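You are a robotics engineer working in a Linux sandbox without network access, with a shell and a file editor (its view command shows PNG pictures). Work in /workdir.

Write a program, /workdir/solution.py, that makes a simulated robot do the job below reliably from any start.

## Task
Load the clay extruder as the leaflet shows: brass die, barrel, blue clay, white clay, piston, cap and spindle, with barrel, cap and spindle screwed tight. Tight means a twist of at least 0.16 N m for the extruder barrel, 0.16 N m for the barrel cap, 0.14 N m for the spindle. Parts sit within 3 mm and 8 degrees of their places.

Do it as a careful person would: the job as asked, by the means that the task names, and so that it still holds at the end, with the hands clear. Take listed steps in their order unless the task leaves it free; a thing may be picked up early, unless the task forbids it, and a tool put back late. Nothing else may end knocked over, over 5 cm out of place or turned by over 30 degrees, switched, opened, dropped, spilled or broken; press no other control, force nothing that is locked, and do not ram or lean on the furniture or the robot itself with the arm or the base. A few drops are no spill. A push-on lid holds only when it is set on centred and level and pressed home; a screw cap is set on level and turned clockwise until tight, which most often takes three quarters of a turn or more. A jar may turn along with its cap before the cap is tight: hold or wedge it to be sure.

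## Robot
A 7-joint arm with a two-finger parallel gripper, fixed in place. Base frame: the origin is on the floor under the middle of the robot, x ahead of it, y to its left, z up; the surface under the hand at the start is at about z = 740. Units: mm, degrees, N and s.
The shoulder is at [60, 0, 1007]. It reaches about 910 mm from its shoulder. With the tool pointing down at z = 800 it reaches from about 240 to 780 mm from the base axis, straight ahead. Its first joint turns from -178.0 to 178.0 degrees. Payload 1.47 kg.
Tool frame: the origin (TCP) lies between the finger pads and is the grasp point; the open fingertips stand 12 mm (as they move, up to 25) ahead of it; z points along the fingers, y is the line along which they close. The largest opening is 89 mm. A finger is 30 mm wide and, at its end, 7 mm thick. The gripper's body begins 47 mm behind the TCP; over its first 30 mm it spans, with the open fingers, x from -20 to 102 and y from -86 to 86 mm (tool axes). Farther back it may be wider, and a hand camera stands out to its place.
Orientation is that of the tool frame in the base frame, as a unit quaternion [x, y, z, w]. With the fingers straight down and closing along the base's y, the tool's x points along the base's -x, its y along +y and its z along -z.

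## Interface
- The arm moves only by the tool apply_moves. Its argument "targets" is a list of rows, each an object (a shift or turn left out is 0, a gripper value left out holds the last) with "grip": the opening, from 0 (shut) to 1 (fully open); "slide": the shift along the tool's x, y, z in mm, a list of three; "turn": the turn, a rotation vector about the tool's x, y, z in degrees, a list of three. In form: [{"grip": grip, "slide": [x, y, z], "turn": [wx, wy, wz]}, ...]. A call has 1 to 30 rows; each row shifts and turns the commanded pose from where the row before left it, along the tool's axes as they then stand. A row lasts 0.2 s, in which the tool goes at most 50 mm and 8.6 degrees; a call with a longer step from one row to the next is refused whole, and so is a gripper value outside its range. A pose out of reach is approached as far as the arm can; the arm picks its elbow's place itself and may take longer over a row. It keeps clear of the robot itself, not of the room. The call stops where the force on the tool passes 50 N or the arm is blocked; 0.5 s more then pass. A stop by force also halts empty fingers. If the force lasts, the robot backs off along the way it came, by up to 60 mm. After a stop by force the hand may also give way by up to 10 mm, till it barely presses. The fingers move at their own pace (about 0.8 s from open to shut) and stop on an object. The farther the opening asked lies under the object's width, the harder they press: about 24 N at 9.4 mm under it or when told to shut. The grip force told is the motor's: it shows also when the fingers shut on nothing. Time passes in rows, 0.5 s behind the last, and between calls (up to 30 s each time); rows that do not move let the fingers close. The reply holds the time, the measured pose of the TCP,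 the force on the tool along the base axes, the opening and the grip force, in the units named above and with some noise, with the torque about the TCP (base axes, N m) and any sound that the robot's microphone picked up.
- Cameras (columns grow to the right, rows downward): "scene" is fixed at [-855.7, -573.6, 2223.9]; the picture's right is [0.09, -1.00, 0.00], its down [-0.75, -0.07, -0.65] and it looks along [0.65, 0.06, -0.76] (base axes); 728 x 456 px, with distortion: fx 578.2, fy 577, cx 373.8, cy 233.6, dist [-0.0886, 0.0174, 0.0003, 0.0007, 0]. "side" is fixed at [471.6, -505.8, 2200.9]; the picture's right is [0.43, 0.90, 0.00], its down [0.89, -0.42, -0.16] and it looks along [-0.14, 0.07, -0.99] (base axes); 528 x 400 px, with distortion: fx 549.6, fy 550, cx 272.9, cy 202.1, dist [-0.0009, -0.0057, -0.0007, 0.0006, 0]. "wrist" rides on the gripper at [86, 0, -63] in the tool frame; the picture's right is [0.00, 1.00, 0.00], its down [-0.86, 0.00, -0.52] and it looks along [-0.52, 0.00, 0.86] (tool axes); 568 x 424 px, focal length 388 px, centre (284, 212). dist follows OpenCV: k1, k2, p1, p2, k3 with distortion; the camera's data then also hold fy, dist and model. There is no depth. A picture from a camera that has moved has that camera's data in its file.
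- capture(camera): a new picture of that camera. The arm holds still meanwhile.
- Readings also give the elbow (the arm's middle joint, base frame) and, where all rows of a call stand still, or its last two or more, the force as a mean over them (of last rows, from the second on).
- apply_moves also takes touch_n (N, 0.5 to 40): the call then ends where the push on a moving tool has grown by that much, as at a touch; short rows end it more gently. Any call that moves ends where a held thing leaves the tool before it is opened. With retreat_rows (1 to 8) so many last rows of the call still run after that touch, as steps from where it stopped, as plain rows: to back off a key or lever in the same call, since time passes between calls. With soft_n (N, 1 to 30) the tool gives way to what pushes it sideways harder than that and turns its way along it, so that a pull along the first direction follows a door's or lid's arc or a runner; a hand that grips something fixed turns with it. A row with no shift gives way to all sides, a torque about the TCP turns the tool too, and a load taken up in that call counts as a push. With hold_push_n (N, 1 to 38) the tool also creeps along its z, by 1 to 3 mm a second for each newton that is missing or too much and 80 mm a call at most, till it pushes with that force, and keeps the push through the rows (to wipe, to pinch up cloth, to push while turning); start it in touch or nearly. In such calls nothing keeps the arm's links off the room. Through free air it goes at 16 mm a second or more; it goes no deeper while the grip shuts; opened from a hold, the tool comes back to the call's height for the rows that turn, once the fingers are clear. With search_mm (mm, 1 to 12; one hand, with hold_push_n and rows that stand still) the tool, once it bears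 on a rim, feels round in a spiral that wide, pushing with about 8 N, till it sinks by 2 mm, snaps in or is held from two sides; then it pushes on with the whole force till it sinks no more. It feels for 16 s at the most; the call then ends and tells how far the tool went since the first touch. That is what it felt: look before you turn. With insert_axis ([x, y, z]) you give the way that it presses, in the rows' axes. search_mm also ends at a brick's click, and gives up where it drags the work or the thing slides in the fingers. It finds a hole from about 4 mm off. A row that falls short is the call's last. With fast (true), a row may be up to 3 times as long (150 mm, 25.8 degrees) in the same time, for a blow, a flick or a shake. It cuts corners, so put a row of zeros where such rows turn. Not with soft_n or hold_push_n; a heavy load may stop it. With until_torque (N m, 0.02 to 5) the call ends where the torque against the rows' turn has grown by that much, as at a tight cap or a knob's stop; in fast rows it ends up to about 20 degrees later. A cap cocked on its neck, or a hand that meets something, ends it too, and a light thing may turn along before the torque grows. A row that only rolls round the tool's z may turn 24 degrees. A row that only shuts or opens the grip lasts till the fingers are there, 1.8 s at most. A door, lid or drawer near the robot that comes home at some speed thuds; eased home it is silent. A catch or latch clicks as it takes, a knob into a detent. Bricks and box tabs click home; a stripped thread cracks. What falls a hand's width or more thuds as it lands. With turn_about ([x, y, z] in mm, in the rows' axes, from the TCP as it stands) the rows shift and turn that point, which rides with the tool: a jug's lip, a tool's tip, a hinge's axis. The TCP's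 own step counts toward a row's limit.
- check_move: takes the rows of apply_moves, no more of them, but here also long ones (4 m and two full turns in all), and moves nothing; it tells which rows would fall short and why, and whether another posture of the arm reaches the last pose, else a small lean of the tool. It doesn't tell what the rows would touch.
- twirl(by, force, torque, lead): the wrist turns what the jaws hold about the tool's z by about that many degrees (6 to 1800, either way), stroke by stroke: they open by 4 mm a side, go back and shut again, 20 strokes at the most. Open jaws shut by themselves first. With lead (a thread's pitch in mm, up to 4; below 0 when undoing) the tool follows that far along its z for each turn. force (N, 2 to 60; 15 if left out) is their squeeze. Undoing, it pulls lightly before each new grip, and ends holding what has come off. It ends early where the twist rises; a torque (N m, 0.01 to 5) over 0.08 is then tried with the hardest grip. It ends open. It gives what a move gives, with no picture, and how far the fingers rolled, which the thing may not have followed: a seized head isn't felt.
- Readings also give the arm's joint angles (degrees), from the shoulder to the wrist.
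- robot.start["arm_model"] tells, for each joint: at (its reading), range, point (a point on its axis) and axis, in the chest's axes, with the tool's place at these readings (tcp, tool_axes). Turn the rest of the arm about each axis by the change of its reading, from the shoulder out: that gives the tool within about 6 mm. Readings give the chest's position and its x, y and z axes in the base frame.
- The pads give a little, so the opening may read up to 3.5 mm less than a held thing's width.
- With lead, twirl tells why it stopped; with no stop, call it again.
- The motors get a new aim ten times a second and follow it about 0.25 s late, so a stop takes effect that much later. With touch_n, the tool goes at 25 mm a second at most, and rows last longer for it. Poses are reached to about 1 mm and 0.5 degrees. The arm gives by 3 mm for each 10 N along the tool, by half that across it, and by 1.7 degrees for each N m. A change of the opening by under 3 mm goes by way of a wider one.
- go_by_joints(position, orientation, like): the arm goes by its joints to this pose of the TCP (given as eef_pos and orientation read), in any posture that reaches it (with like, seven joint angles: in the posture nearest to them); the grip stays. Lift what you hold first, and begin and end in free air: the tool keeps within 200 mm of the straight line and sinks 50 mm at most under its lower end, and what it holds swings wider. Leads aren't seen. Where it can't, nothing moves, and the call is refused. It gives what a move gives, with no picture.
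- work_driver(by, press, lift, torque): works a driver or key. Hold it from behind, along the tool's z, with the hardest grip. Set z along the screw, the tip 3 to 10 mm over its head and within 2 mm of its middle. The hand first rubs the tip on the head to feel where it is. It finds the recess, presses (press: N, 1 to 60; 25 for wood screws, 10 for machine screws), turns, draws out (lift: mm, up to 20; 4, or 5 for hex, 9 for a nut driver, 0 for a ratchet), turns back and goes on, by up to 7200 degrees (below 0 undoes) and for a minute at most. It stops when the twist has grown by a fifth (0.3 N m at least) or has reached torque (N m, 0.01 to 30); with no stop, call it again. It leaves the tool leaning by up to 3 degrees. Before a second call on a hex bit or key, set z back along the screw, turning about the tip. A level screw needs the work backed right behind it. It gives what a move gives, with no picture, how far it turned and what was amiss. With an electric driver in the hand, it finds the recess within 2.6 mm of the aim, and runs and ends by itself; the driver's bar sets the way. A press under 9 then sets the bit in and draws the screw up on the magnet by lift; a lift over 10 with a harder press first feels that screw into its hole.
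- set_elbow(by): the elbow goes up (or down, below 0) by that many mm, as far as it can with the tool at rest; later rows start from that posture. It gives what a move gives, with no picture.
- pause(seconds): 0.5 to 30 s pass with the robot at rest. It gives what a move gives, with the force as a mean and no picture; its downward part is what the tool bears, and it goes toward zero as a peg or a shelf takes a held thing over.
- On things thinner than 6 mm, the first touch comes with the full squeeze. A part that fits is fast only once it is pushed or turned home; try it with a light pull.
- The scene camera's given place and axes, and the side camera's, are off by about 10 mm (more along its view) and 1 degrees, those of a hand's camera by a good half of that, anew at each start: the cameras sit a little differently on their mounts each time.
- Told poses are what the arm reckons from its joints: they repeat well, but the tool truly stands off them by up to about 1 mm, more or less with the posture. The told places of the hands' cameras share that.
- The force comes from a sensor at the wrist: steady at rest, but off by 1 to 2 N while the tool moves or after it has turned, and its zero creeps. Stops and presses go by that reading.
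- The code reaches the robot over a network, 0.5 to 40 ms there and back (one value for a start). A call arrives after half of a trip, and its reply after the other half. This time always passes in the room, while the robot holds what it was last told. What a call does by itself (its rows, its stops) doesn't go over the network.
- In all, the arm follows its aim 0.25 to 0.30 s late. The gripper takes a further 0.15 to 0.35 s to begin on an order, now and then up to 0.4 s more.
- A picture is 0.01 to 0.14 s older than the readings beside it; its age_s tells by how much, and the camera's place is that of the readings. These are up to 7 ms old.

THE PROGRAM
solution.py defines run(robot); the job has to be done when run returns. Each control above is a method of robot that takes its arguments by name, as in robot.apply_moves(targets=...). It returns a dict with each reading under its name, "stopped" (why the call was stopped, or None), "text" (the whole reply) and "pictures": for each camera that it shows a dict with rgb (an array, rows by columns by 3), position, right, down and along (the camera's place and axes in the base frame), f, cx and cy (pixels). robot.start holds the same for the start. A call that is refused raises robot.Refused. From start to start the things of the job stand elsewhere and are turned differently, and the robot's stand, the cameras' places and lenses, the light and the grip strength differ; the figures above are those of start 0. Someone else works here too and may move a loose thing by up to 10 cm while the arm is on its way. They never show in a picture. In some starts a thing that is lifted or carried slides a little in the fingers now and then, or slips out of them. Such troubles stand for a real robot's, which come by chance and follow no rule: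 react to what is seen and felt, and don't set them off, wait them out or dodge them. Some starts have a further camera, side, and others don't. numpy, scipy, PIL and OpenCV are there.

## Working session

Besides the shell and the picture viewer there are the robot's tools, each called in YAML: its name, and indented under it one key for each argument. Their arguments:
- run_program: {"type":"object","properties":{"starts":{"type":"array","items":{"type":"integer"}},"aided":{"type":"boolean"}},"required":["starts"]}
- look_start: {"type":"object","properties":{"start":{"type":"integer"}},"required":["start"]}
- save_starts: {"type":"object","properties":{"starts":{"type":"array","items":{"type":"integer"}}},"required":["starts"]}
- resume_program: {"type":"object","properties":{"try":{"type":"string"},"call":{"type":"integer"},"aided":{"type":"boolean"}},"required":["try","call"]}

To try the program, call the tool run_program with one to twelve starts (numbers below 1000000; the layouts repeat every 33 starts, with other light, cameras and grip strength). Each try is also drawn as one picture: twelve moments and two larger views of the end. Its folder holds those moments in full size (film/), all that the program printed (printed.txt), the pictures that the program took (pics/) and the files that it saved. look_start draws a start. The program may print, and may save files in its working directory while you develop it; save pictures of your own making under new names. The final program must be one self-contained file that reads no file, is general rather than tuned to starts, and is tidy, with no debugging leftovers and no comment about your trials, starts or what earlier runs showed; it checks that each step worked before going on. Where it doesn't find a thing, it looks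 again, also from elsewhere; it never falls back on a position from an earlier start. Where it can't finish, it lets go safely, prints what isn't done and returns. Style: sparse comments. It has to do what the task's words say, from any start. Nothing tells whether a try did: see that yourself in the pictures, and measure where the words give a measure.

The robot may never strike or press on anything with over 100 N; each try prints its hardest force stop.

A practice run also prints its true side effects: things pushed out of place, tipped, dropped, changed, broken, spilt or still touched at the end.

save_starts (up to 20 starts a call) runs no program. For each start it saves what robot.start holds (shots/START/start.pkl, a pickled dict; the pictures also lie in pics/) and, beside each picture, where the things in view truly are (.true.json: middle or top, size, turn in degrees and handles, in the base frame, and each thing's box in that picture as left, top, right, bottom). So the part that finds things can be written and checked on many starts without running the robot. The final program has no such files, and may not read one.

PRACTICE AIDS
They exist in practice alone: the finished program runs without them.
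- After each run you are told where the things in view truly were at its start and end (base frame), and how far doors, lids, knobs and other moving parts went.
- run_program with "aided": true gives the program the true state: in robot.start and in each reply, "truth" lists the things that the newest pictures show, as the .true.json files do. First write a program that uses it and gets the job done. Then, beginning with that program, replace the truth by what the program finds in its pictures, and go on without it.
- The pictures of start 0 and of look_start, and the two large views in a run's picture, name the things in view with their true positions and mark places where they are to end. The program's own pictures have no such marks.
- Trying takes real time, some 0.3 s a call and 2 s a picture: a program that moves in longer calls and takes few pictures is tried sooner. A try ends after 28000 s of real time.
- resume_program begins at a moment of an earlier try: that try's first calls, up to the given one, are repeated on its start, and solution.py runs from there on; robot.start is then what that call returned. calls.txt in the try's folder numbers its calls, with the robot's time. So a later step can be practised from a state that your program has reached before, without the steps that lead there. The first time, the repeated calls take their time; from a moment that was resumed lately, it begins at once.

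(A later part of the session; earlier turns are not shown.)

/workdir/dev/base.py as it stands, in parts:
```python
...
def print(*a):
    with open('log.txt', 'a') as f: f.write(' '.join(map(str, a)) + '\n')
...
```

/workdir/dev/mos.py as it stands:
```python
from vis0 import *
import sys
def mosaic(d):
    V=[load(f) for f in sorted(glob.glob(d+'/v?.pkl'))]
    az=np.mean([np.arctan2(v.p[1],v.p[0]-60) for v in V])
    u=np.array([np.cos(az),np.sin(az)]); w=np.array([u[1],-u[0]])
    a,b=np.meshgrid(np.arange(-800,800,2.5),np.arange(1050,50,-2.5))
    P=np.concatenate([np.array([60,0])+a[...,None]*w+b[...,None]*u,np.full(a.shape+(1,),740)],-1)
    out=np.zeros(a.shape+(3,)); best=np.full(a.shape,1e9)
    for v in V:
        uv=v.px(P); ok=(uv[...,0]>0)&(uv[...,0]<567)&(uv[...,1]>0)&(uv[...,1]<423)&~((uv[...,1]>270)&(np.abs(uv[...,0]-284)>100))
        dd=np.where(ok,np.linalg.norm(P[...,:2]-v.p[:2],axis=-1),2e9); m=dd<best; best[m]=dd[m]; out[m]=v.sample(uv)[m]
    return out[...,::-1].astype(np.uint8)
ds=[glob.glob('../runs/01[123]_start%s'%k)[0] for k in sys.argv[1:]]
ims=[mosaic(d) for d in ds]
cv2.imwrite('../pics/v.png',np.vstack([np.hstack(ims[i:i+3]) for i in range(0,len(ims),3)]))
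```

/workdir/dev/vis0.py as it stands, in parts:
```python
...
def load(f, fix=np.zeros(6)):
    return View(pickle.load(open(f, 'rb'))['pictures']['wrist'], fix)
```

```bash
cd /workdir; cat dev/e7.py; ls shots/0 shots/0/pics; cat shots/0/pics/*wrist.true.json | head -100
```

```text
def run(robot):
    a = Arm(robot)
    B = np.array([307.4, -371.3])
    R = down(57)
    a.go([545, -170, 900], R, grip=0.55); a.fine([545, -170, 802], R)
    a.grip(0); a.go([545, -170, 880])
    a.go([*B, 900], R); a.fine([*B, 865], R)
    a.go([*B, 830], R, step=2, touch_n=4)
    a.grip(0.6)
    R = down(-130)
    a.go([*B, 950]); a.go([538, -466, 950], R, grip=0.7); a.fine([538, -466, 835], R)
    a.grip(0); a.go([538, -466, 950])
    R = down(0)
    a.go([*B, 950], R); a.fine([B[0] + 2.5, B[1], 925], R)
    a.go([B[0] + 2.5, B[1], 880], R, step=2, touch_n=5); a.tr('extruder')
    rep = a.note(robot.apply_moves(targets=[{}] * 5, hold_push_n=8, search_mm=4), 'search'); a.tr('extruder')
    rep = a.note(robot.twirl(by=1500, torque=0.25, lead=3), 'twirl'); a.tr('extruder')
    a.go(a.p + [0, 0, 70])
    for name, c, zg, yaw in (('blue', [147, -578], 776, 60), ('white', [264, -420], 776, -175), ('piston', [652, -251], 773, 60)):
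        R = down(yaw)
        a.go([*c, 970], R, grip=0.52); a.go([*c, 800]); a.fine([*c, zg], R)
        a.grip(0); a.go([*c, 970])
        R = down(0)
        C = B + ([3, 0] if name == 'white' else [0, 2.5] if name == 'piston' else 0)
        a.go([*C, 970], R); a.fine([*C, 952], R)
        a.go([*C, 928], R, step=2, touch_n=3); a.tr(name)
        if name != 'blue': rep = a.note(robot.apply_moves(targets=[{}] * 5, hold_push_n=6, search_mm=4), 'search'); a.tr(name)
        a.grip(0.55); a.go([*B, 970]); a.tr(name)
    c = [295, -258]
    R = down(0)
    a.go([*c, 970], R, grip=0.75); a.go([*c, 810]); a.fine([*c, 768], R); a.grip(0); a.go([*c, 970])
    C = B + [2, 1]
    a.go([*C, 970], R); a.fine([*C, 945], R)
    a.go([*C, 915], R, step=2, touch_n=4); a.tr('cap')
    rep = a.note(robot.apply_moves(targets=[{}] * 5, hold_push_n=8, search_mm=4), 'search'); a.tr('cap')
    rep = a.note(robot.twirl(by=1500, torque=0.25, lead=3), 'twirl'); a.tr('cap', 'extruder')
    a.go(a.p + [0, 0, 60])
    R = tilted(228, 45); K = np.array([383.8, -145.7, 763]); P = K - 11 * R[:, 2]
    a.go(P + [0, 0, 150], R, grip=0.75); a.go(P + [0, 0, 50], R); a.fine(P, R, touch_n=5); a.grip(0); a.tr('spindle')
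    a.go(P + [0, 0, 150], R)
    R = tilted(50, -45); tip = np.array([0, 0, 11]) + 78 * np.array([0.7071, 0, 0.7071])
    a.go([380, -200, 1030], R)
    a.go(np.array([*B, 960]) - R @ tip, R); a.fine(np.array([B[0] + .6, B[1] + 1.5, 930]) - R @ tip, R); a.tr('spindle'); a.snap('sp_over')
    a.go(a.p + [0, 0, -20], R, step=2, touch_n=3); a.tr('spindle')
    ax = (a.R.T @ [0, 0, -1]).tolist()
    rep = a.note(robot.apply_moves(targets=[{}] * 5, hold_push_n=8, search_mm=4, insert_axis=ax), 'search'); a.tr('spindle'); a.snap('in')
    a.grip(0.75); a.tr('spindle'); a.note(robot.pause(seconds=3)); a.tr('spindle'); a.snap('rel')
    a.go(a.p - 70 * R[:, 2], R); a.tr('spindle'); a.snap('back')
    R = down(50)
    a.go([*B, 1070], R); a.snap('top'); a.fine([*B, 1015], R); a.tr('spindle')
    rep = a.note(robot.twirl(by=360, torque=0.22, lead=3), 'twirl'); a.tr('spindle')
    rep = a.note(robot.twirl(by=1800, torque=0.22, lead=3), 'twirl'); a.tr('spindle', 'piston', 'clay', 'cap')
    a.go(a.p + [0, 0, 60]); a.snap('done')
shots/0:
pics
start.pkl

shots/0/pics:
000_scene.json
000_scene.png
000_scene.true.json
000_side.json
000_side.png
000_side.true.json
000_wrist.json
000_wrist.png
000_wrist.true.json
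{"time_s": 0.0, "things": [{"name": "brass die", "centre": [545.0, -170.0, 774.0], "size": [36.0, 36.0, 24.0], "yaw": -123.0, "tilt": 0, "foot_top_z": [762.0, 786.0], "box": [472, 314, 496, 337]}, {"name": "blue clay slug", "centre": [147.0, -578.0, 753.0], "size": [32.0, 32.0, 27.0], "yaw": 19.0, "tilt": 0, "foot_top_z": [740.0, 767.0]}, {"name": "white clay slug", "centre": [264.0, -420.0, 753.0], "size": [32.0, 32.0, 27.0], "yaw": 57.0, "tilt": 0, "foot_top_z": [740.0, 767.0], "box": [226, 35, 267, 81]}, {"name": "piston", "centre": [652.0, -251.0, 751.0], "size": [32.0, 32.0, 22.0], "yaw": -67.0, "tilt": 0, "foot_top_z": [740.0, 762.0], "box": [373, 353, 401, 382]}, {"name": "extruder barrel", "centre": [538.0, -466.0, 792.0], "size": [50.0, 50.0, 105.0], "yaw": -28.0, "tilt": 0, "foot_top_z": [740.0, 845.0], "box": [184, 283, 240, 387]}, {"name": "barrel cap", "centre": [295.0, -258.0, 755.0], "size": [52.0, 52.0, 30.0], "yaw": -50.0, "tilt": 0, "foot_top_z": [740.0, 770.0], "box": [403, 63, 473, 131]}, {"name": "spindle", "centre": [361.0, -171.0, 763.0], "size": [51.0, 46.0, 88.0], "yaw": 138.0, "tilt": 90, "foot_top_z": [739.0, 786.0], "box": [490, 139, 568, 221]}, {"name": "black die", "centre": [518.0, -212.0, 774.0], "size": [36.0, 36.0, 24.0], "yaw": -123.0, "tilt": 0, "foot_top_z": [762.0, 786.0]}, {"name": "leaflet", "centre": [200.0, -740.0, 873.0], "size": [420.0, 193.0, 265.0], "yaw": -136.0, "tilt": 0, "foot_top_z": [740.0, 1005.0], "box": [0, 0, 126, 212]}, {"name": "die rack", "centre": [532.0, -191.0, 758.0], "size": [210.0, 52.0, 36.0], "yaw": -123.0, "tilt": 0, "foot_top_z": [740.0, 776.0], "box": [367, 241, 540, 362]}]}
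```

View /workdir/start0/pics/000_scene.png

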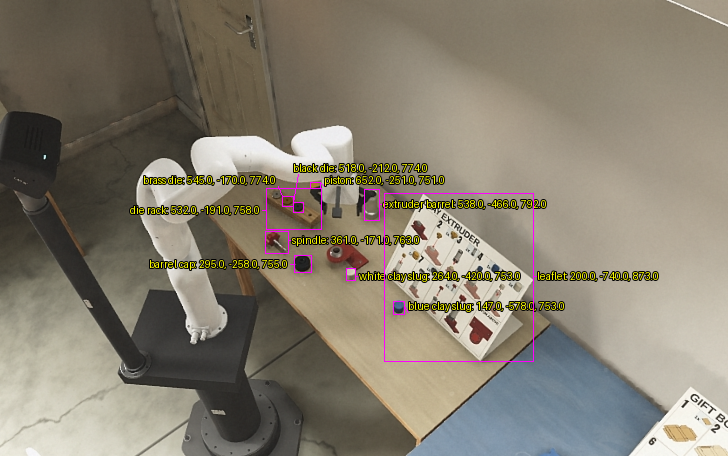

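```bash
cd /workdir/dev; python3 mos.py 0 1 2 3 4 5 6 7 8; cat ../shots/0/pics/000_scene.true.json; ls ../runs/011_start0 ../runs/011_start0/pics
```

```text
{"time_s": 0.0, "things": [{"name": "brass die", "centre": [545.0, -170.0, 774.0], "size": [36.0, 36.0, 24.0], "yaw": -123.0, "tilt": 0, "foot_top_z": [762.0, 786.0], "box": [282, 196, 293, 206]}, {"name": "blue clay slug", "centre": [147.0, -578.0, 753.0], "size": [32.0, 32.0, 27.0], "yaw": 19.0, "tilt": 0, "foot_top_z": [740.0, 767.0], "box": [393, 301, 404, 314]}, {"name": "white clay slug", "centre": [264.0, -420.0, 753.0], "size": [32.0, 32.0, 27.0], "yaw": 57.0, "tilt": 0, "foot_top_z": [740.0, 767.0], "box": [346, 268, 355, 280]}, {"name": "piston", "centre": [652.0, -251.0, 751.0], "size": [32.0, 32.0, 22.0], "yaw": -67.0, "tilt": 0, "foot_top_z": [740.0, 762.0], "box": [310, 182, 320, 188]}, {"name": "extruder barrel", "centre": [538.0, -466.0, 792.0], "size": [50.0, 50.0, 105.0], "yaw": -28.0, "tilt": 0, "foot_top_z": [740.0, 845.0], "box": [364, 189, 379, 220]}, {"name": "barrel cap", "centre": [295.0, -258.0, 755.0], "size": [52.0, 52.0, 30.0], "yaw": -50.0, "tilt": 0, "foot_top_z": [740.0, 770.0], "box": [294, 255, 311, 272]}, {"name": "spindle", "centre": [361.0, -171.0, 763.0], "size": [51.0, 46.0, 88.0], "yaw": 138.0, "tilt": 90, "foot_top_z": [739.0, 786.0], "box": [265, 231, 288, 253]}, {"name": "black die", "centre": [518.0, -212.0, 774.0], "size": [36.0, 36.0, 24.0], "yaw": -123.0, "tilt": 0, "foot_top_z": [762.0, 786.0], "box": [293, 202, 303, 212]}, {"name": "leaflet", "centre": [200.0, -740.0, 873.0], "size": [420.0, 193.0, 265.0], "yaw": -136.0, "tilt": 0, "foot_top_z": [740.0, 1005.0], "box": [384, 193, 533, 361]}, {"name": "die rack", "centre": [532.0, -191.0, 758.0], "size": [210.0, 52.0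, 36.0], "yaw": -123.0, "tilt": 0, "foot_top_z": [740.0, 776.0], "box": [266, 188, 321, 229]}]}../runs/011_start0:
calls.txt
film
film.png
pics
printed.txt
solution.py
v1.pkl
v1.png
v2.pkl
v2.png
v3.pkl
v3.png
v4.pkl
v4.png
v5.pkl
v5.png
v6.pkl
v6.png

../runs/011_start0/pics:
000_scene.json
000_scene.png
000_side.json
000_side.png
000_wrist.json
000_wrist.png
006_wrist.json
006_wrist.png
009_wrist.json
009_wrist.png
011_wrist.json
011_wrist.png
013_wrist.json
013_wrist.png
016_wrist.json
016_wrist.png
018_wrist.json
018_wrist.png
```

View /workdir/pics/v.png

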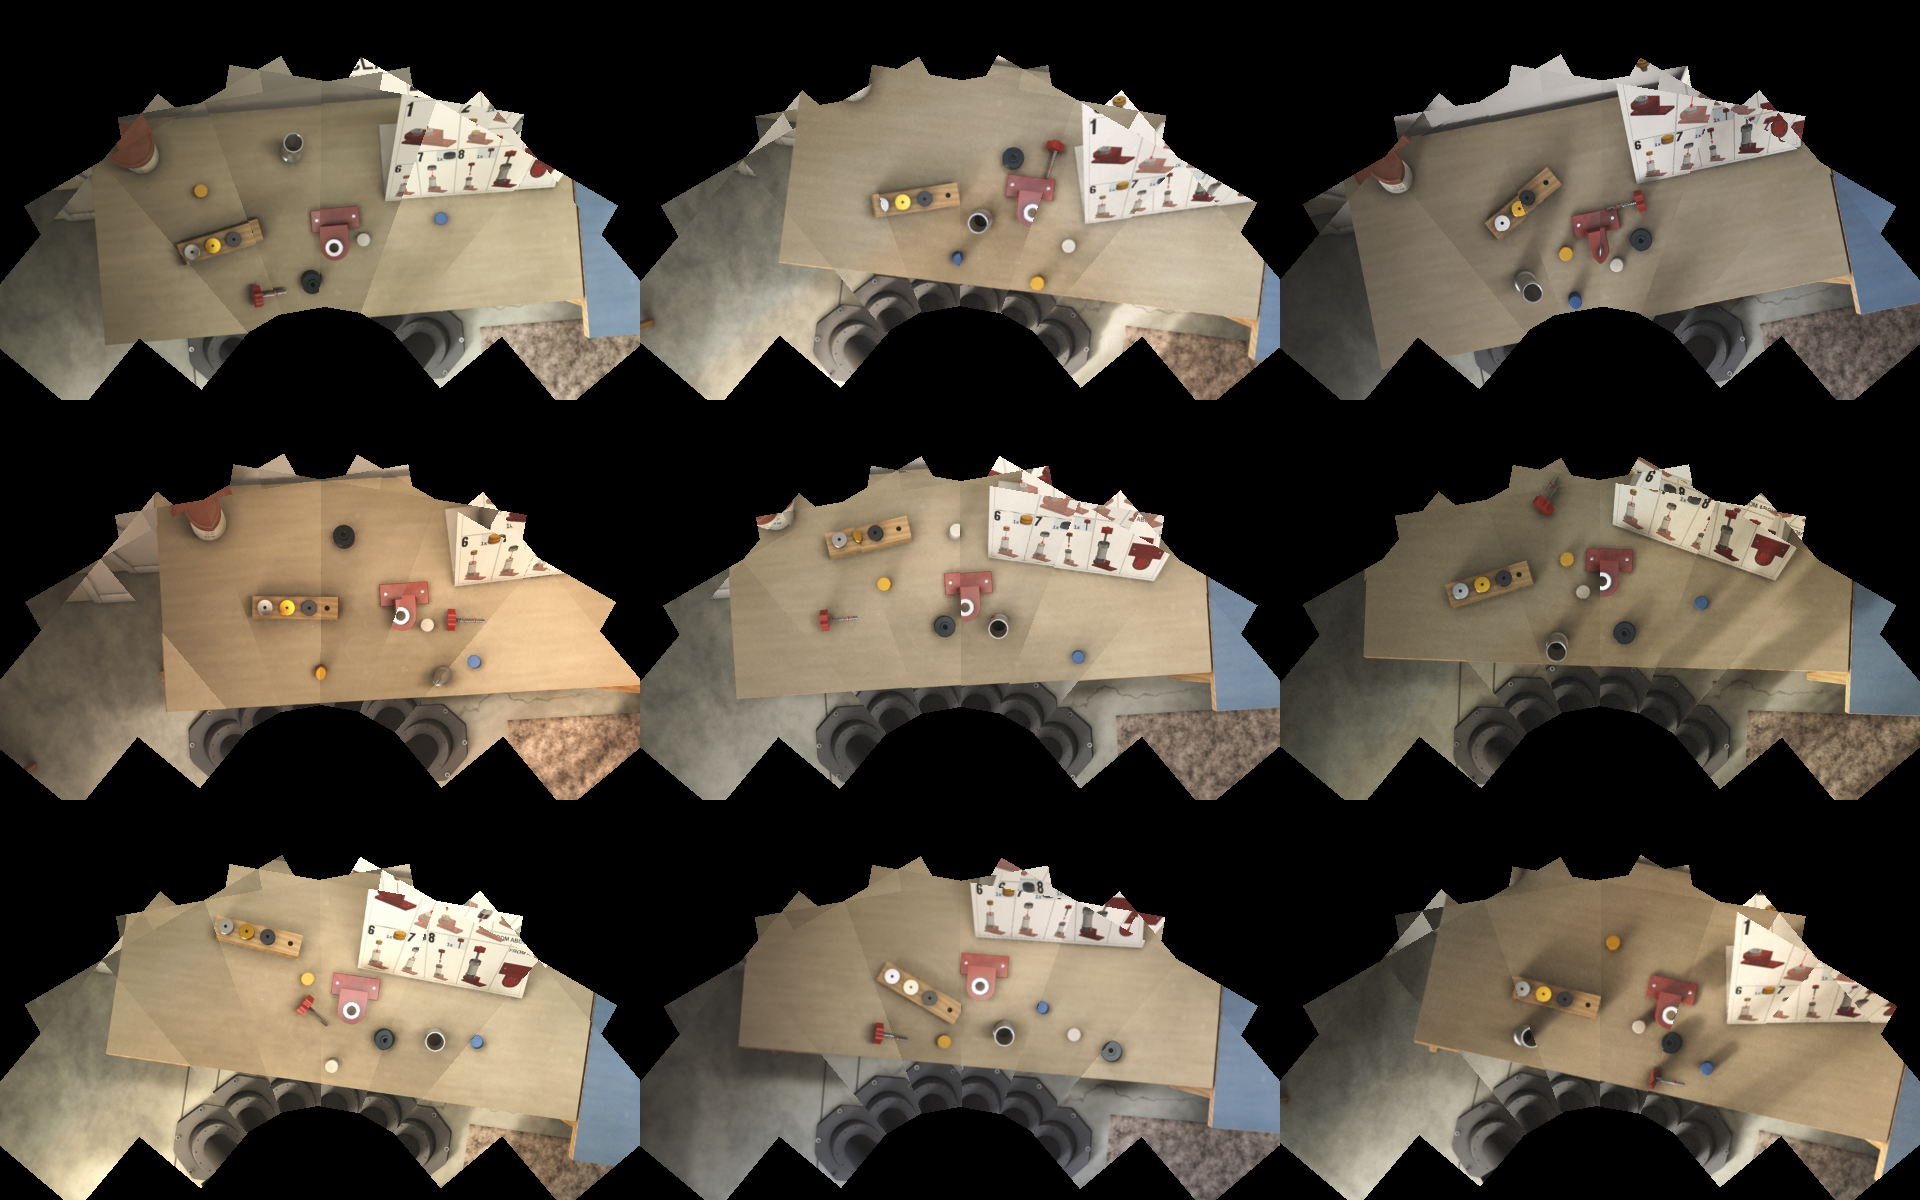

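```bash
cd /workdir/dev; cat > st.py <<'E'
import pickle, json, numpy as np, glob
for k in range(33):
    s=pickle.load(open('../shots/%d/start.pkl'%k,'rb')); p=s['eef_pos']
    az0=np.degrees(np.arctan2(p[1],p[0]-60)); T={}
    for f in glob.glob('../shots/%d/pics/*.true.json'%k):
        for t in json.load(open(f))['things']: T[t['name']]=t
    A=[(np.degrees(np.arctan2(t['centre'][1],t['centre'][0]-60))-az0,np.hypot(t['centre'][1],t['centre'][0]-60)) for n,t in T.items() if n!='leaflet']
    A=np.array(A); L=T.get('leaflet')
    print(k,'az0 %.0f r0 %.0f z %.0f'%(az0,np.hypot(p[0]-60,p[1]),p[2]),'daz %.0f %.0f r %.0f %.0f'%(A[:,0].min(),A[:,0].max(),A[:,1].min(),A[:,1].max()),'easel daz %.0f r %.0f'%(np.degrees(np.arctan2(L['centre'][1],L['centre'][0]-60))-az0,np.hypot(L['centre'][1],L['centre'][0]-60)),L['size'],len(T),[n for n in T if n not in('brass die','blue clay slug','white clay slug','piston','extruder barrel','barrel cap','spindle','black die','leaflet','die rack','steel die')])
E
python3 st.py; python3 -c "
import pickle;s=pickle.load(open('../shots/0/start.pkl','rb'));print(s.keys());print(s['arm_model'])"
```

```text
0 az0 -60 r0 462 z 1020 daz -22 40 r 346 668 easel daz -20 r 753 [420.0, 193.0, 265.0] 10 []
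dict_keys(['stopped', 'text', 'clock', 'eef_pos', 'orientation', 'ft_force', 'moment', 'finger_gap', 'grip_force', 'joint angles', 'elbow', 'chest position', 'chest axes', 'pictures', 'arm_model'])
{'at': [-59.91, -3.13, 0.19, 111.73, 0.01, 71.41, 120.3], 'range': [[-175.0, 175.0], [-116.0, 118.0], [-175.0, 175.0], [-3.0, 181.0], [-175.0, 175.0], [-95.0, 178.0], [-175.0, 175.0]], 'point': [[60.0, 0.0, 0.0], [60.0, 0.0, 0.0], [52.0, 13.8, 292.6], [78.4, -31.4, 295.4], [254.6, -333.1, 259.6], [254.6, -333.1, 259.6], [292.9, -398.7, 162.6]], 'axis': [[0.0, 0.0, 1.0], [0.8653, 0.5013, 0.0], [-0.0274, 0.0472, 0.9985], [0.8636, 0.5042, -0.0002], [0.4779, -0.8185, -0.3189], [0.8636, 0.5042, -0.0001], [-0.0001, 0.0001, -1.0]], 'slides': [False, False, False, False, False, False, False], 'tcp': [292.9, -398.7, 12.8], 'tool_axes': [[-1.0, 0.0004, 0.0001], [0.0004, 1.0, 0.0001], [-0.0001, 0.0001, -1.0]]}Traceback (most recent call last):
  File "/workdir/dev/st.py", line 9, in <module>
    print(k,'az0 %.0f r0 %.0f z %.0f'%(az0,np.hypot(p[0]-60,p[1]),p[2]),'daz %.0f %.0f r %.0f %.0f'%(A[:,0].min(),A[:,0].max(),A[:,1].min(),A[:,1].max()),'easel daz %.0f r %.0f'%(np.degrees(np.arctan2(L['centre'][1],L['centre'][0]-60))-az0,np.hypot(L['centre'][1],L['centre'][0]-60)),L['size'],len(T),[n for n in T if n not in('brass die','blue clay slug','white clay slug','piston','extruder barrel','barrel cap','spindle','black die','leaflet','die rack','steel die')])
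                                                                                                                                                                                                         ~^^^^^^^^^^
TypeError: 'NoneType' object is not subscriptable
```

```bash
cd /workdir/dev; cat > st.py <<'E'
import pickle, json, numpy as np, glob
for k in range(33):
    s=pickle.load(open('../shots/%d/start.pkl'%k,'rb')); p=s['eef_pos']
    az0=np.degrees(np.arctan2(p[1],p[0]-60)); T={}
    for f in glob.glob('../shots/%d/pics/*.true.json'%k):
        for t in json.load(open(f))['things']: T[t['name']]=t
    A=[(np.degrees(np.arctan2(t['centre'][1],t['centre'][0]-60))-az0,np.hypot(t['centre'][1],t['centre'][0]-60)) for n,t in T.items() if n!='leaflet']
    A=np.array(A); L=T.get('leaflet')
    print(k,'az0 %.0f r0 %.0f z %.0f'%(az0,np.hypot(p[0]-60,p[1]),p[2]),'daz %.0f %.0f r %.0f %.0f'%(A[:,0].min(),A[:,0].max(),A[:,1].min(),A[:,1].max()),'easel daz %.0f r %.0f'%(np.degrees(np.arctan2(L['centre'][1],L['centre'][0]-60))-az0,np.hypot(L['centre'][1],L['centre'][0]-60)) if L else '',len(T),[n for n in T if n not in('brass die','blue clay slug','white clay slug','piston','extruder barrel','barrel cap','spindle','black die','leaflet','die rack','steel die')])
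E
python3 st.py
```

```text
0 az0 -60 r0 462 z 1020 daz -22 40 r 346 668 easel daz -20 r 753 10 []
1 az0 82 r0 500 z 1059 daz -62 -11 r 398 678  10 []
2 az0 -86 r0 429 z 1016 daz 17 58 r 325 570 easel daz 9 r 785 8 []
3 az0 -118 r0 469 z 1064 daz 25 79 r 370 699  7 []
4 az0 52 r0 447 z 1115 daz -45 21 r 492 744  7 []
5 az0 37 r0 485 z 1015 daz -15 37 r 462 805 easel daz -9 r 797 10 []
6 az0 4 r0 333 z 1064 daz 8 64 r 395 735  7 []
7 az0 20 r0 406 z 1042 daz -12 51 r 456 598  8 []
8 az0 47 r0 420 z 1110 daz -25 32 r 390 684  10 []
9 az0 79 r0 455 z 1051 daz -72 -3 r 494 687  10 []
10 az0 61 r0 382 z 1017 daz -61 12 r 403 650  10 []
11 az0 13 r0 404 z 1015 daz -10 51 r 511 746 easel daz -0 r 810 8 []
12 az0 4 r0 407 z 1098 daz 21 68 r 426 686  7 []
13 az0 -48 r0 374 z 1036 daz -39 17 r 463 648  10 []
14 az0 86 r0 455 z 1059 daz -64 -5 r 309 689  10 []
15 az0 13 r0 333 z 1057 daz -11 59 r 484 723  7 []
16 az0 57 r0 462 z 1075 daz -46 18 r 435 690  10 []
17 az0 23 r0 318 z 1096 daz -25 47 r 356 592  7 []
18 az0 57 r0 378 z 1047 daz -55 15 r 345 670  10 []
19 az0 94 r0 428 z 1015 daz -81 -19 r 310 578  10 []
20 az0 61 r0 330 z 1114 daz -55 5 r 415 703  10 []
21 az0 38 r0 473 z 1025 daz -25 32 r 550 829 easel daz -14 r 836 8 []
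22 az0 38 r0 441 z 1037 daz -23 44 r 350 586 easel daz -17 r 725 10 []
23 az0 38 r0 413 z 1053 daz -30 36 r 369 712  10 []
24 az0 71 r0 409 z 1097 daz -74 -14 r 398 673  10 []
25 az0 23 r0 335 z 1020 daz -17 39 r 416 732  8 []
26 az0 100 r0 369 z 1054 daz -80 -14 r 363 693  10 []
27 az0 3 r0 409 z 1010 daz -1 43 r 455 747  7 []
28 az0 54 r0 403 z 1015 daz -37 6 r 453 698  10 []
29 az0 41 r0 388 z 1114 daz -41 25 r 347 612  10 []
30 az0 8 r0 355 z 1041 daz 1 57 r 357 659  7 []
31 az0 59 r0 484 z 1017 daz -37 29 r 479 711  10 []
32 az0 14 r0 333 z 1059 daz 18 70 r 455 766  7 []
```

```bash
cd /workdir; cat > dev/sheet.py <<'E'
import sys, cv2, numpy as np
cols=int(sys.argv[1]); sc=float(sys.argv[2]); fs=sys.argv[3:]
ims=[]
for f in fs:
    im=cv2.imread(f); im=cv2.resize(im,(int(568*sc),int(424*sc)),interpolation=cv2.INTER_AREA)
    cv2.putText(im,'/'.join(f.split('/')[-2:])[-28:],(3,12),0,0.42,(0,255,255),1); ims.append(im)
while len(ims)%cols: ims.append(ims[0]*0)
cv2.imwrite('/workdir/pics/v.png',np.vstack([np.hstack(ims[i:i+cols]) for i in range(0,len(ims),cols)]))
E
ls runs/007_start0/*.png runs/008_start0/*.png runs/010_start0/*.png | tr '\n' ' '; python3 dev/sheet.py 4 0.8 runs/005_start0/s{1,4,5,9}.png runs/007_start0/die_over.png runs/007_start0/bar_over.png runs/008_start0/{blue_over,blue_done,piston_done,cap_over}.png runs/010_start0/{sp_over,top}.png
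```

```text
runs/007_start0/bar_done.png runs/007_start0/bar_over.png runs/007_start0/bar_pre.png runs/007_start0/die_done.png runs/007_start0/die_over.png runs/007_start0/die_over_scene.png runs/007_start0/die_pre.png runs/007_start0/film.png runs/008_start0/blue_done.png runs/008_start0/blue_over.png runs/008_start0/cap_done.png runs/008_start0/cap_over.png runs/008_start0/film.png runs/008_start0/piston_done.png runs/008_start0/piston_over.png runs/008_start0/sp_over.png runs/008_start0/sp_pre.png runs/008_start0/white_done.png runs/008_start0/white_over.png runs/010_start0/back.png runs/010_start0/done.png runs/010_start0/film.png runs/010_start0/in.png runs/010_start0/rel.png runs/010_start0/sp_over.png runs/010_start0/top.png 
```

View /workdir/pics/v.png

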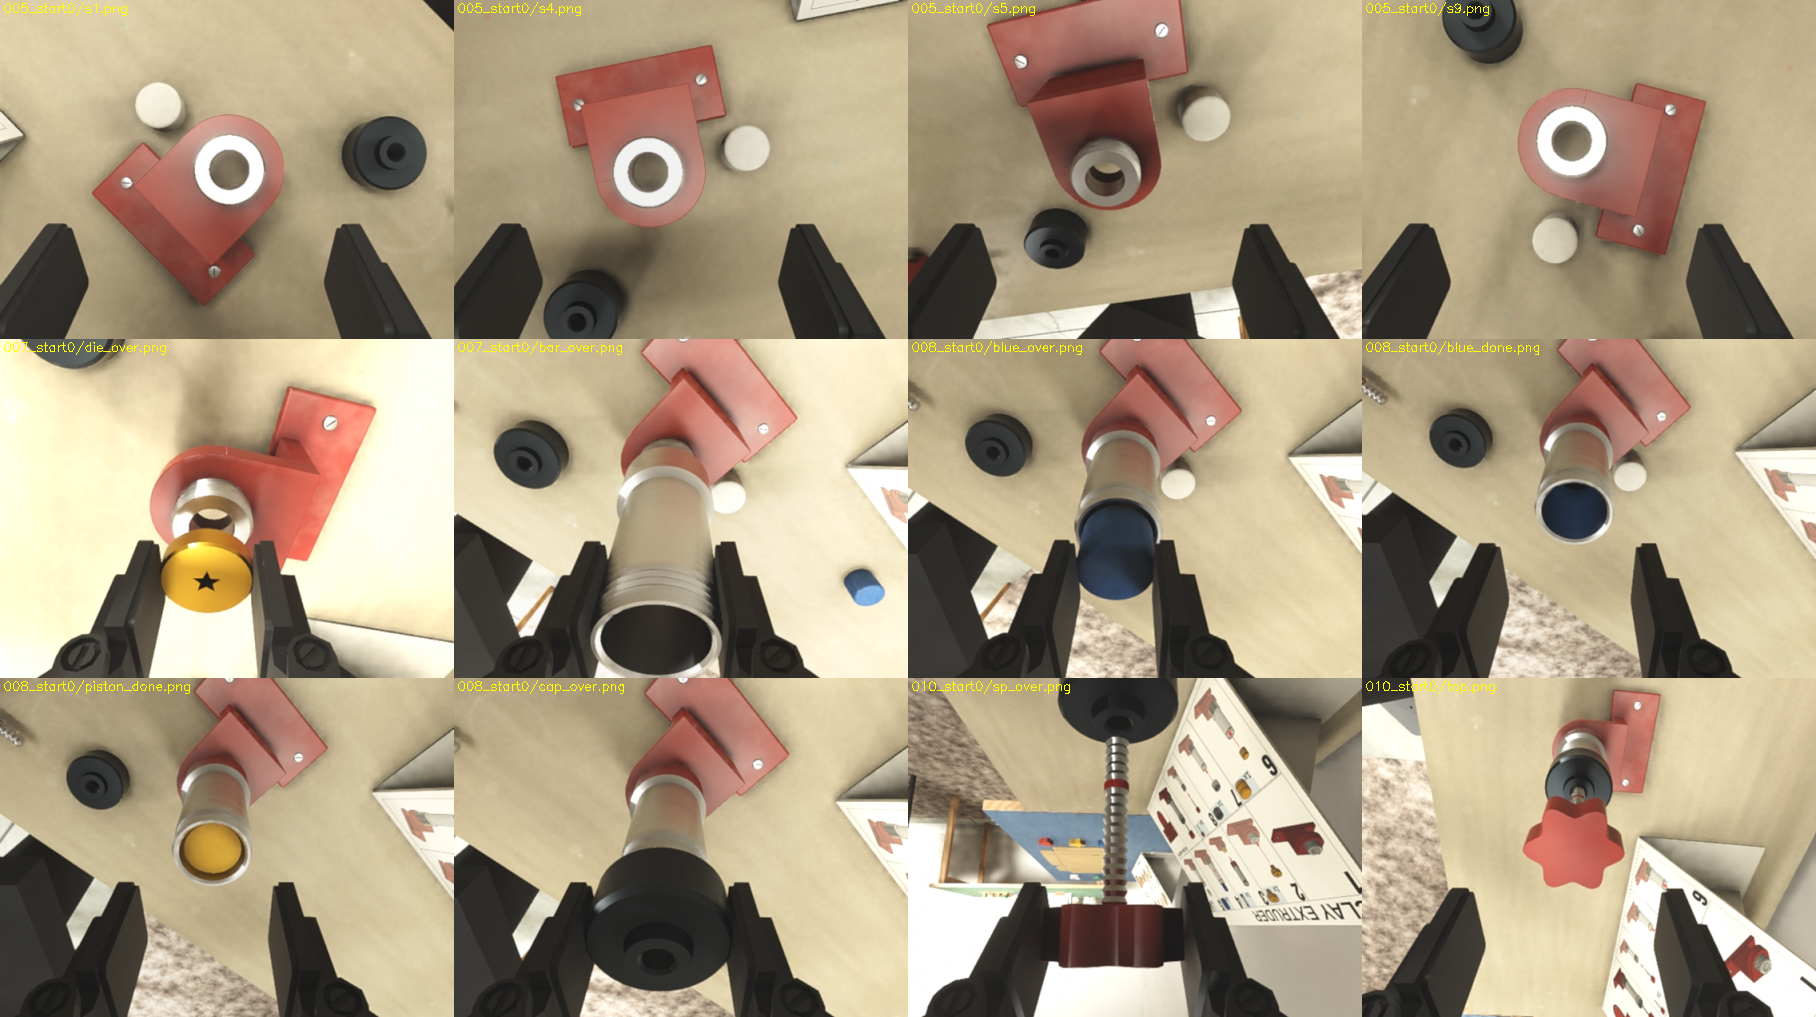

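```bash
mkdir -p /workdir/src; cd /workdir/src; cat > a_geom.py <<'E'
"""Loads the clay extruder: die, barrel, blue clay, white clay, piston, cap, spindle."""
import cv2
import numpy as np
from scipy.optimize import least_squares, minimize
from scipy.spatial.transform import Rotation as Rot

TABLE = 740.0
UP = np.array([0.0, 0.0, 1.0])
SHOULDER = np.array([60.0, 0.0, 1007.0])
CAMERA = np.array([86.0, 0.0, -63.0])
GAZE = np.array([-0.5164, 0.0, 0.8564])
FLIP = np.diag([1.0, -1.0, -1.0])
OPEN = 88.8

# The stand's boss: height of its top over the table, outer and inner radius.
BOSS_TOP, BOSS_RADII = 74.0, (18.3, 10.7)


def wrap(angle):
    return (angle + 180) % 360 - 180


def unit(v):
    return v / (np.linalg.norm(v, axis=-1, keepdims=True) + 1e-12)


def heading(angle):
    angle = np.radians(angle)
    return np.stack([np.cos(angle), np.sin(angle), np.zeros_like(angle)], -1)


def bearing(v):
    return np.degrees(np.arctan2(v[1], v[0]))


def azimuth(p):
    return bearing(p[:2] - SHOULDER[:2])


def level(p, z):
    return np.array([p[0], p[1], z], float)


def attitude(yaw, tilt=0.0, lean=0.0):
    """Tool axes: x towards yaw, the fingers swung from straight down towards x by tilt."""
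    return Rot.from_euler('ZYX', [yaw, -tilt, lean], degrees=True).as_matrix() @ FLIP


def angles(R):
    return Rot.from_matrix(R @ FLIP).as_euler('ZYX', degrees=True) * [1, -1, 1]


def circle(centre, radius, n=72):
    return centre + radius * heading(np.arange(n) * 360 / n)

E
cat > b_view.py <<'E'

class View:
    """A wrist picture. The shared array `mount` corrects the camera's told place and axes."""

    def __init__(self, picture, mount):
        self.mount = mount
        self.focal = picture['f']
        self.middle = np.array([picture['cx'], picture['cy']])
        u, _, vt = np.linalg.svd(np.column_stack([picture[k] for k in ('right', 'down', 'along')]))
        self.told_axes, self.told_place = u @ vt, np.array(picture['position'], float)
        self.image = cv2.GaussianBlur(picture['rgb'].astype(np.float32), (0, 0), 0.7)
        self.size = np.array(self.image.shape[1::-1])
        self.update()

    def update(self):
        self.axes = self.told_axes @ Rot.from_rotvec(self.mount[3:], degrees=True).as_matrix()
        self.place = self.told_place + self.told_axes @ self.mount[:3]

    def pixel(self, points):
        q = (points - self.place) @ self.axes
        return q[..., :2] / np.maximum(q[..., 2:], 1.0) * self.focal + self.middle

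    def point(self, uv, z):
        rays = np.concatenate([(uv - self.middle) / self.focal, np.ones(uv.shape[:-1] + (1,))], -1) @ self.axes.T
        return self.place + rays * ((z - self.place[2]) / rays[..., 2:])

    def sample(self, uv, image=None):
        image = self.image if image is None else image
        flat = uv.astype(np.float32).reshape(-1, uv.shape[-2], 2)
        out = cv2.remap(image, flat, None, cv2.INTER_LINEAR, borderMode=cv2.BORDER_REPLICATE)
        return out.reshape(uv.shape[:-1] + image.shape[2:])

    def shows(self, uv):
        """Whether pixels are in the picture and clear of the wide open fingers."""
        u, v = uv[..., 0], uv[..., 1]
        fingers = (v > 245) & (np.abs(u - self.middle[0]) > 125)
        return (u > 1) & (v > 1) & (u < self.size[0] - 2) & (v < self.size[1] - 2) & ~fingers

    def edge_pixels(self, loop, reach):
        """The strongest edge within reach pixels of each point of a closed curve."""
        uv = self.pixel(loop)
        along = unit(np.roll(uv, -1, 0) - np.roll(uv, 1, 0))
        across = along[:, ::-1] * [1, -1]
        steps = np.arange(-reach - 0.5, reach + 0.6, 0.25)
        lines = uv[:, None] + across[:, None] * steps[:, None]
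        profile = sum(self.sample(lines + k * along[:, None]) for k in (-1, 0, 1)) / 3
        slope, steps = np.linalg.norm(profile[:, 4:] - profile[:, :-4], axis=-1), steps[2:-2]
        best, peak = slope.argmax(1), slope.max(1)
        weight = np.clip(slope - 0.7 * peak[:, None], 0, None) * (np.abs(steps - steps[best][:, None]) < 1.6)
        shift = weight @ steps / (weight.sum(1) + 1e-9)
        return (uv + across * shift[:, None])[(best > 0) & (best < len(steps) - 1) & (peak > 6)]

    def ring_error(self, uv, centre, radius):
        """How many pixels the edge pixels lie outside a level circle."""
        out = self.point(uv, centre[2]) - centre
        miss = np.linalg.norm(self.pixel(centre + radius * unit(out)) - uv, axis=1)
        return np.sign(np.linalg.norm(out, axis=1) - radius) * miss


def edge_field(image):
    """Edge direction as a doubled angle, of length near 1 on clear edges of either polarity."""
    gx = cv2.Sobel(image, cv2.CV_32F, 1, 0) / 8
    gy = cv2.Sobel(image, cv2.CV_32F, 0, 1) / 8
    floor = 4 + (0.03 * image.mean(-1)) ** 2
    field = np.stack([(gx * gx - gy * gy).sum(-1), (2 * gx * gy).sum(-1)], -1)
    return field / ((gx * gx + gy * gy).sum(-1) + floor)[..., None]


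def tones(image):
    """Log lightness, redness and yellowness."""
    r, g, b = np.moveaxis(np.log(image + 8), -1, 0)
    return np.stack([(r + g + b) / 3, r + b - 2 * g, (r + g) / 2 - b], -1)


class Grid:
    """A level raster on which pictures are laid flat at a chosen height."""

    def __init__(self, centre, half, pitch=1.5):
        self.pitch = pitch
        steps = np.arange(-half, half + pitch / 2, pitch)
        self.xy = np.stack(np.meshgrid(steps + centre[0], steps + centre[1]), -1)

    def lay(self, view, z):
        uv = view.pixel(np.dstack([self.xy, np.full(self.xy.shape[:2], z)]))
        return view.sample(uv), view.shows(uv).astype(np.float32)

    def polar(self, radius):
        n = int(radius / self.pitch + 3)
        y, x = np.mgrid[-n:n + 1, -n:n + 1] * self.pitch
        return np.hypot(x, y), np.arctan2(y, x)

    def mean(self, image, inner, outer):
        r, _ = self.polar(outer)
        kernel = ((r >= inner) & (r <= outer)).astype(np.float32)
        return cv2.filter2D(image, -1, kernel / kernel.sum(), borderType=cv2.BORDER_CONSTANT)

    def rings(self, image, radii):
        r, phi = self.polar(max(radii))
        kernel = sum(np.exp(-0.5 * ((r - q) / (0.8 * self.pitch)) ** 2) / q for q in radii)
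        kernel /= kernel.sum()
        field = edge_field(image)
        return (cv2.filter2D(field[..., 0], -1, kernel * np.cos(2 * phi))
                + cv2.filter2D(field[..., 1], -1, kernel * np.sin(2 * phi)))

    def peak(self, score):
        i = np.unravel_index(score.argmax(), score.shape)
        return self.xy[i], float(score[i])


def spot_boss(view, around=None, reach=400):
    """The best place for a steel ring on a red plate, and its score."""
    z = TABLE + BOSS_TOP
    grid = Grid(view.point(view.middle, z) if around is None else around, reach + 35, 1.0 if reach < 100 else 1.5)
    image, seen = grid.lay(view, z)
    red = tones(grid.lay(view, z - 14)[0])[..., 1]
    red = np.clip((red - np.median(tones(view.image)[..., 1])) / 0.3, 0, 1)
    plate = np.clip(grid.mean(red, 21, 29) / 0.6, 0, 1)
    steel = np.clip(1.6 - 1.6 * grid.mean(np.clip(red, 0, 1), 0, 10), 0, 1)
    xy, score = grid.peak(grid.rings(image, BOSS_RADII) * plate * steel * (grid.mean(seen, 0, 30) > 0.98))
    return level(xy, z), score

E
cat > /workdir/dev/t1.py <<'E'
import glob,pickle,sys
exec(open('../src/a_geom.py').read()+open('../src/b_view.py').read())
for k in range(24):
    d=glob.glob('../runs/01[12]_start%d'%k)[0]; out=[]
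    for f in sorted(glob.glob(d+'/v?.pkl')):
        v=View(pickle.load(open(f,'rb'))['pictures']['wrist'],np.zeros(6))
        c,s=spot_boss(v); out.append((c,s))
    b=max(out,key=lambda o:o[1])[0]
    print(k,b[:2].round(),' '.join('%.2f%s'%(s,'*' if np.linalg.norm(c-b)<20 else ' ') for c,s in out))
E
cd /workdir/dev; time python3 t1.py
```

```text
0 [ 318. -370.] 0.08  0.26  0.98* 0.73* 0.08  0.14 
1 [515. 310.] 0.13  0.10  0.17  0.96* 0.96* 0.16 
2 [ 308. -361.] 0.13  0.16  0.95* 0.93* 0.11  0.09 
3 [ 243. -519.] 0.12  0.96* 0.94* 0.11  0.07  0.08 
4 [475. 339.] 0.09  0.09  0.95* 0.95* 0.18  0.13 
5 [479. 415.] 0.14  0.17  0.95* 0.95* 0.09  0.10 
6 [437. 377.] 0.13  0.16  0.91* 0.14  0.09  0.10 
7 [476. 412.] 0.16  0.16  0.96* 0.96* 0.13  0.12 
8 [478. 347.] 0.15  0.97* 0.97* 0.10  0.12  0.09 
9 [520. 373.] 0.09  0.10  0.92* 0.90* 0.96* 0.13 
10 [471. 270.] 0.12  0.10  0.13  0.94* 0.93* 0.18 
11 [506. 314.] 0.06  0.31  0.93* 0.28  0.11  0.11 
12 [476. 348.] 0.09  0.13  0.93* 0.14  0.11  0.09 
13 [ 306. -509.] 0.25  0.95* 0.54* 0.12  0.10  0.07 
14 [374. 301.] 0.11  0.08  0.12  0.96* 0.18  0.13 
15 [504. 304.] 0.08  0.16  0.94* 0.12  0.09  0.09 
16 [478. 343.] 0.11  0.10  0.11  0.97* 0.14  0.06 
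17 [409. 270.] 0.16  0.90* 0.95* 0.12  0.11  0.09 
18 [472. 265.] 0.10  0.08  0.09  0.97* 0.12  0.07 
19 [414. 274.] 0.10  0.11  0.63* 0.94* 0.21  0.13 
20 [514. 308.] 0.12  0.11  0.15  0.90* 0.55* 0.09 
21 [515. 455.] 0.10  0.81* 0.96* 0.92* 0.09  0.09 
22 [377. 312.] 0.14  0.23  0.97* 0.97* 0.08  0.10 
23 [471. 267.] 0.11  0.12  0.97* 0.16  0.12  0.11 
real	0m32.062s
user	0m28.652s
sys	0m4.524s
```

```bash
cd /workdir
cd src; cat > d_arm.py <<'E'

class Trouble(Exception):
    """A step did not go as planned."""


def sweep(p0, e0, p1, e1, step=45.0, swing=False):
    """Poses from one place and set of angles to another, straight or swinging round the shoulder."""
    turn = wrap(azimuth(p1) - azimuth(p0))
    r0, r1 = (np.linalg.norm((p - SHOULDER)[:2]) for p in (p0, p1))
    length = np.linalg.norm([np.radians(turn) * max(r0, r1), r1 - r0, p1[2] - p0[2]] if swing else p1 - p0)
    count = max(1, int(np.ceil(max(length / step, np.abs(e1 - e0).sum() / 8.3))))
    poses = []
    for t in np.arange(1, count + 1) / count:
        p = p0 + t * (p1 - p0)
        if swing:
            p = level(SHOULDER + (r0 + t * (r1 - r0)) * heading(azimuth(p0) + t * turn), p[2])
        poses.append((p, attitude(*(e0 + t * (e1 - e0)))))
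    return poses


def unwound(p, R):
    """The angles of R, with the yaw counted so that the last joint stays in its range."""
    e = angles(R)
    e[0] = azimuth(p) + wrap(e[0] - azimuth(p))
    return e


class Arm:
    def __init__(self, robot):
        self.robot = robot
        self.read(robot.start)

    def read(self, reply):
        self.reply = reply
        self.p = np.array(reply['eef_pos'], float)
        self.R = Rot.from_quat(reply['orientation']).as_matrix()
        self.gap = reply['finger_gap']
        return reply['stopped']

    def angles(self):
        e = angles(self.R)
        near = azimuth(self.p) - self.reply['joint angles'][6]
        e[0] = near + wrap(e[0] - near)
        return e

    def follow(self, poses, opening=None, **options):
        """Goes through the poses; returns why the arm stopped, or None."""
        rows, p, R = [], self.p, self.R
        for q, S in poses:
            row = {'slide': (R.T @ (q - p)).tolist(), 'turn': Rot.from_matrix(R.T @ S).as_rotvec(degrees=True).tolist()}
            if opening is not None:
                row['grip'] = opening / OPEN
            rows.append(row)
            p, R = q, S
        for i in range(0, len(rows), 30):
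            stopped = self.read(self.robot.apply_moves(targets=rows[i:i + 30], **options))
            if stopped:
                return stopped
        return None

    def shift(self, p, R=None, step=45.0, **options):
        """A straight move with at most a small turn."""
        e0 = self.angles()
        e1 = e0 if R is None else e0 + wrap(angles(R) - e0)
        return self.follow(sweep(self.p, e0, np.asarray(p, float), e1, step), **options)

    def settle(self, p, R):
        for _ in range(3):
            if np.linalg.norm(self.p - p) < 0.45 and np.abs(self.R - R).max() < 0.007:
                break
            self.shift(p, R)

    def grip(self, opening):
        self.read(self.robot.apply_moves(targets=[{'grip': min(opening / OPEN, 1.0)}]))

    def picture(self):
        return self.robot.capture(camera='wrist')['pictures']['wrist']

E
cat > /workdir/dev/e9.py <<'E'
import pickle
def aim(target, distance, R):
    return target - distance * (R @ GAZE) - R @ CAMERA

def calibrate(views, mount, boss):
    """Fits the camera's mount and the boss's place to the boss's two edges in all views."""
    x = np.concatenate([mount, boss, BOSS_RADII])
    prior = np.concatenate([np.zeros(6), [0, 0, TABLE + BOSS_TOP], BOSS_RADII])
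    spread = np.array([8, 8, 8, 0.8, 0.8, 0.8, 1e4, 1e4, 0.5, 0.3, 0.3])
    def apply(x):
        mount[:] = x[:6]
        for view in views:
            view.update()
    for reach in (2.5, 2.0, 1.5):
        edges = []
        for view in views:
            centre, score = spot_boss(view, x[6:9], 25) if reach > 2 else (x[6:9], 1)
            if score > 0.45:
                edges += [(view, i, view.edge_pixels(circle(centre, x[9 + i]), reach)) for i in (0, 1)]
        def errors(x):
            apply(x)
            return np.concatenate([v.ring_error(uv, x[6:9], x[9 + i]) for v, i, uv in edges] + [(x - prior) / spread])
        fit = least_squares(errors, x, loss='soft_l1', f_scale=0.4)
        x = fit.x
    apply(x)
    return x, np.median(np.abs(fit.fun)), len(edges) // 2

def run(robot):
    arm = Arm(robot); mount = np.zeros(6); log = open('log.txt', 'w'); saved = []
    def look(p, R, tag):
        arm.follow(sweep(arm.p, arm.angles(), p, unwound(p, R), swing=True))
        rep = robot.capture(camera='wrist'); saved.append((tag, rep))
        print(tag, rep['clock'], rep['joint angles'], np.round(arm.p - p, 1), arm.reply['stopped'], file=log)
        return View(rep['pictures']['wrist'], mount)
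    def over(az, r, z, tilt, tag):
        R = attitude(az, tilt)
        return look(level(SHOULDER + r * heading(az), z) - R @ CAMERA, R, tag)
    arm.shift(level(arm.p, max(arm.p[2], 1100)), opening=OPEN)
    az0 = azimuth(arm.p); side = 1 if az0 < 45 and az0 > -10 or az0 < -60 else -1
    for d in (0, 30, -30, 60, -60, 90, -90):
        v = over(az0 + d * side, 540, 1230, 31, 'find')
        boss, score = spot_boss(v)
        if score > 0.6: break
    az = azimuth(boss); views = [v]
    for dyaw, tilt, off in ((-130, 10, 40), (-70, 31, -50), (0, 5, 0), (70, 31, 50), (130, 10, -40)):
        R = attitude(az + dyaw, tilt); p = aim(boss + R[:, 1] * off, 300, R)
        p = p - (R @ GAZE) * (1065 - p[2]) / -(R @ GAZE)[2]
        views.append(look(p, R, 'cal'))
    x, res, n = calibrate(views, mount, boss); print(x.round(2), res, n, file=log)
    for d in (54, 36, 18, 0, -18, -36, -54): over(az + d, 470, 1200, 31, 'A')
    for d in (-45, -27, -9, 9, 27, 45): over(az + d, 590, 1230, 41, 'B')
    pickle.dump((saved, x), open('survey.pkl', 'wb')); log.close()
E
cat a_geom.py b_view.py d_arm.py ../dev/e9.py > ../solution.py
```

```text
(no output)
```

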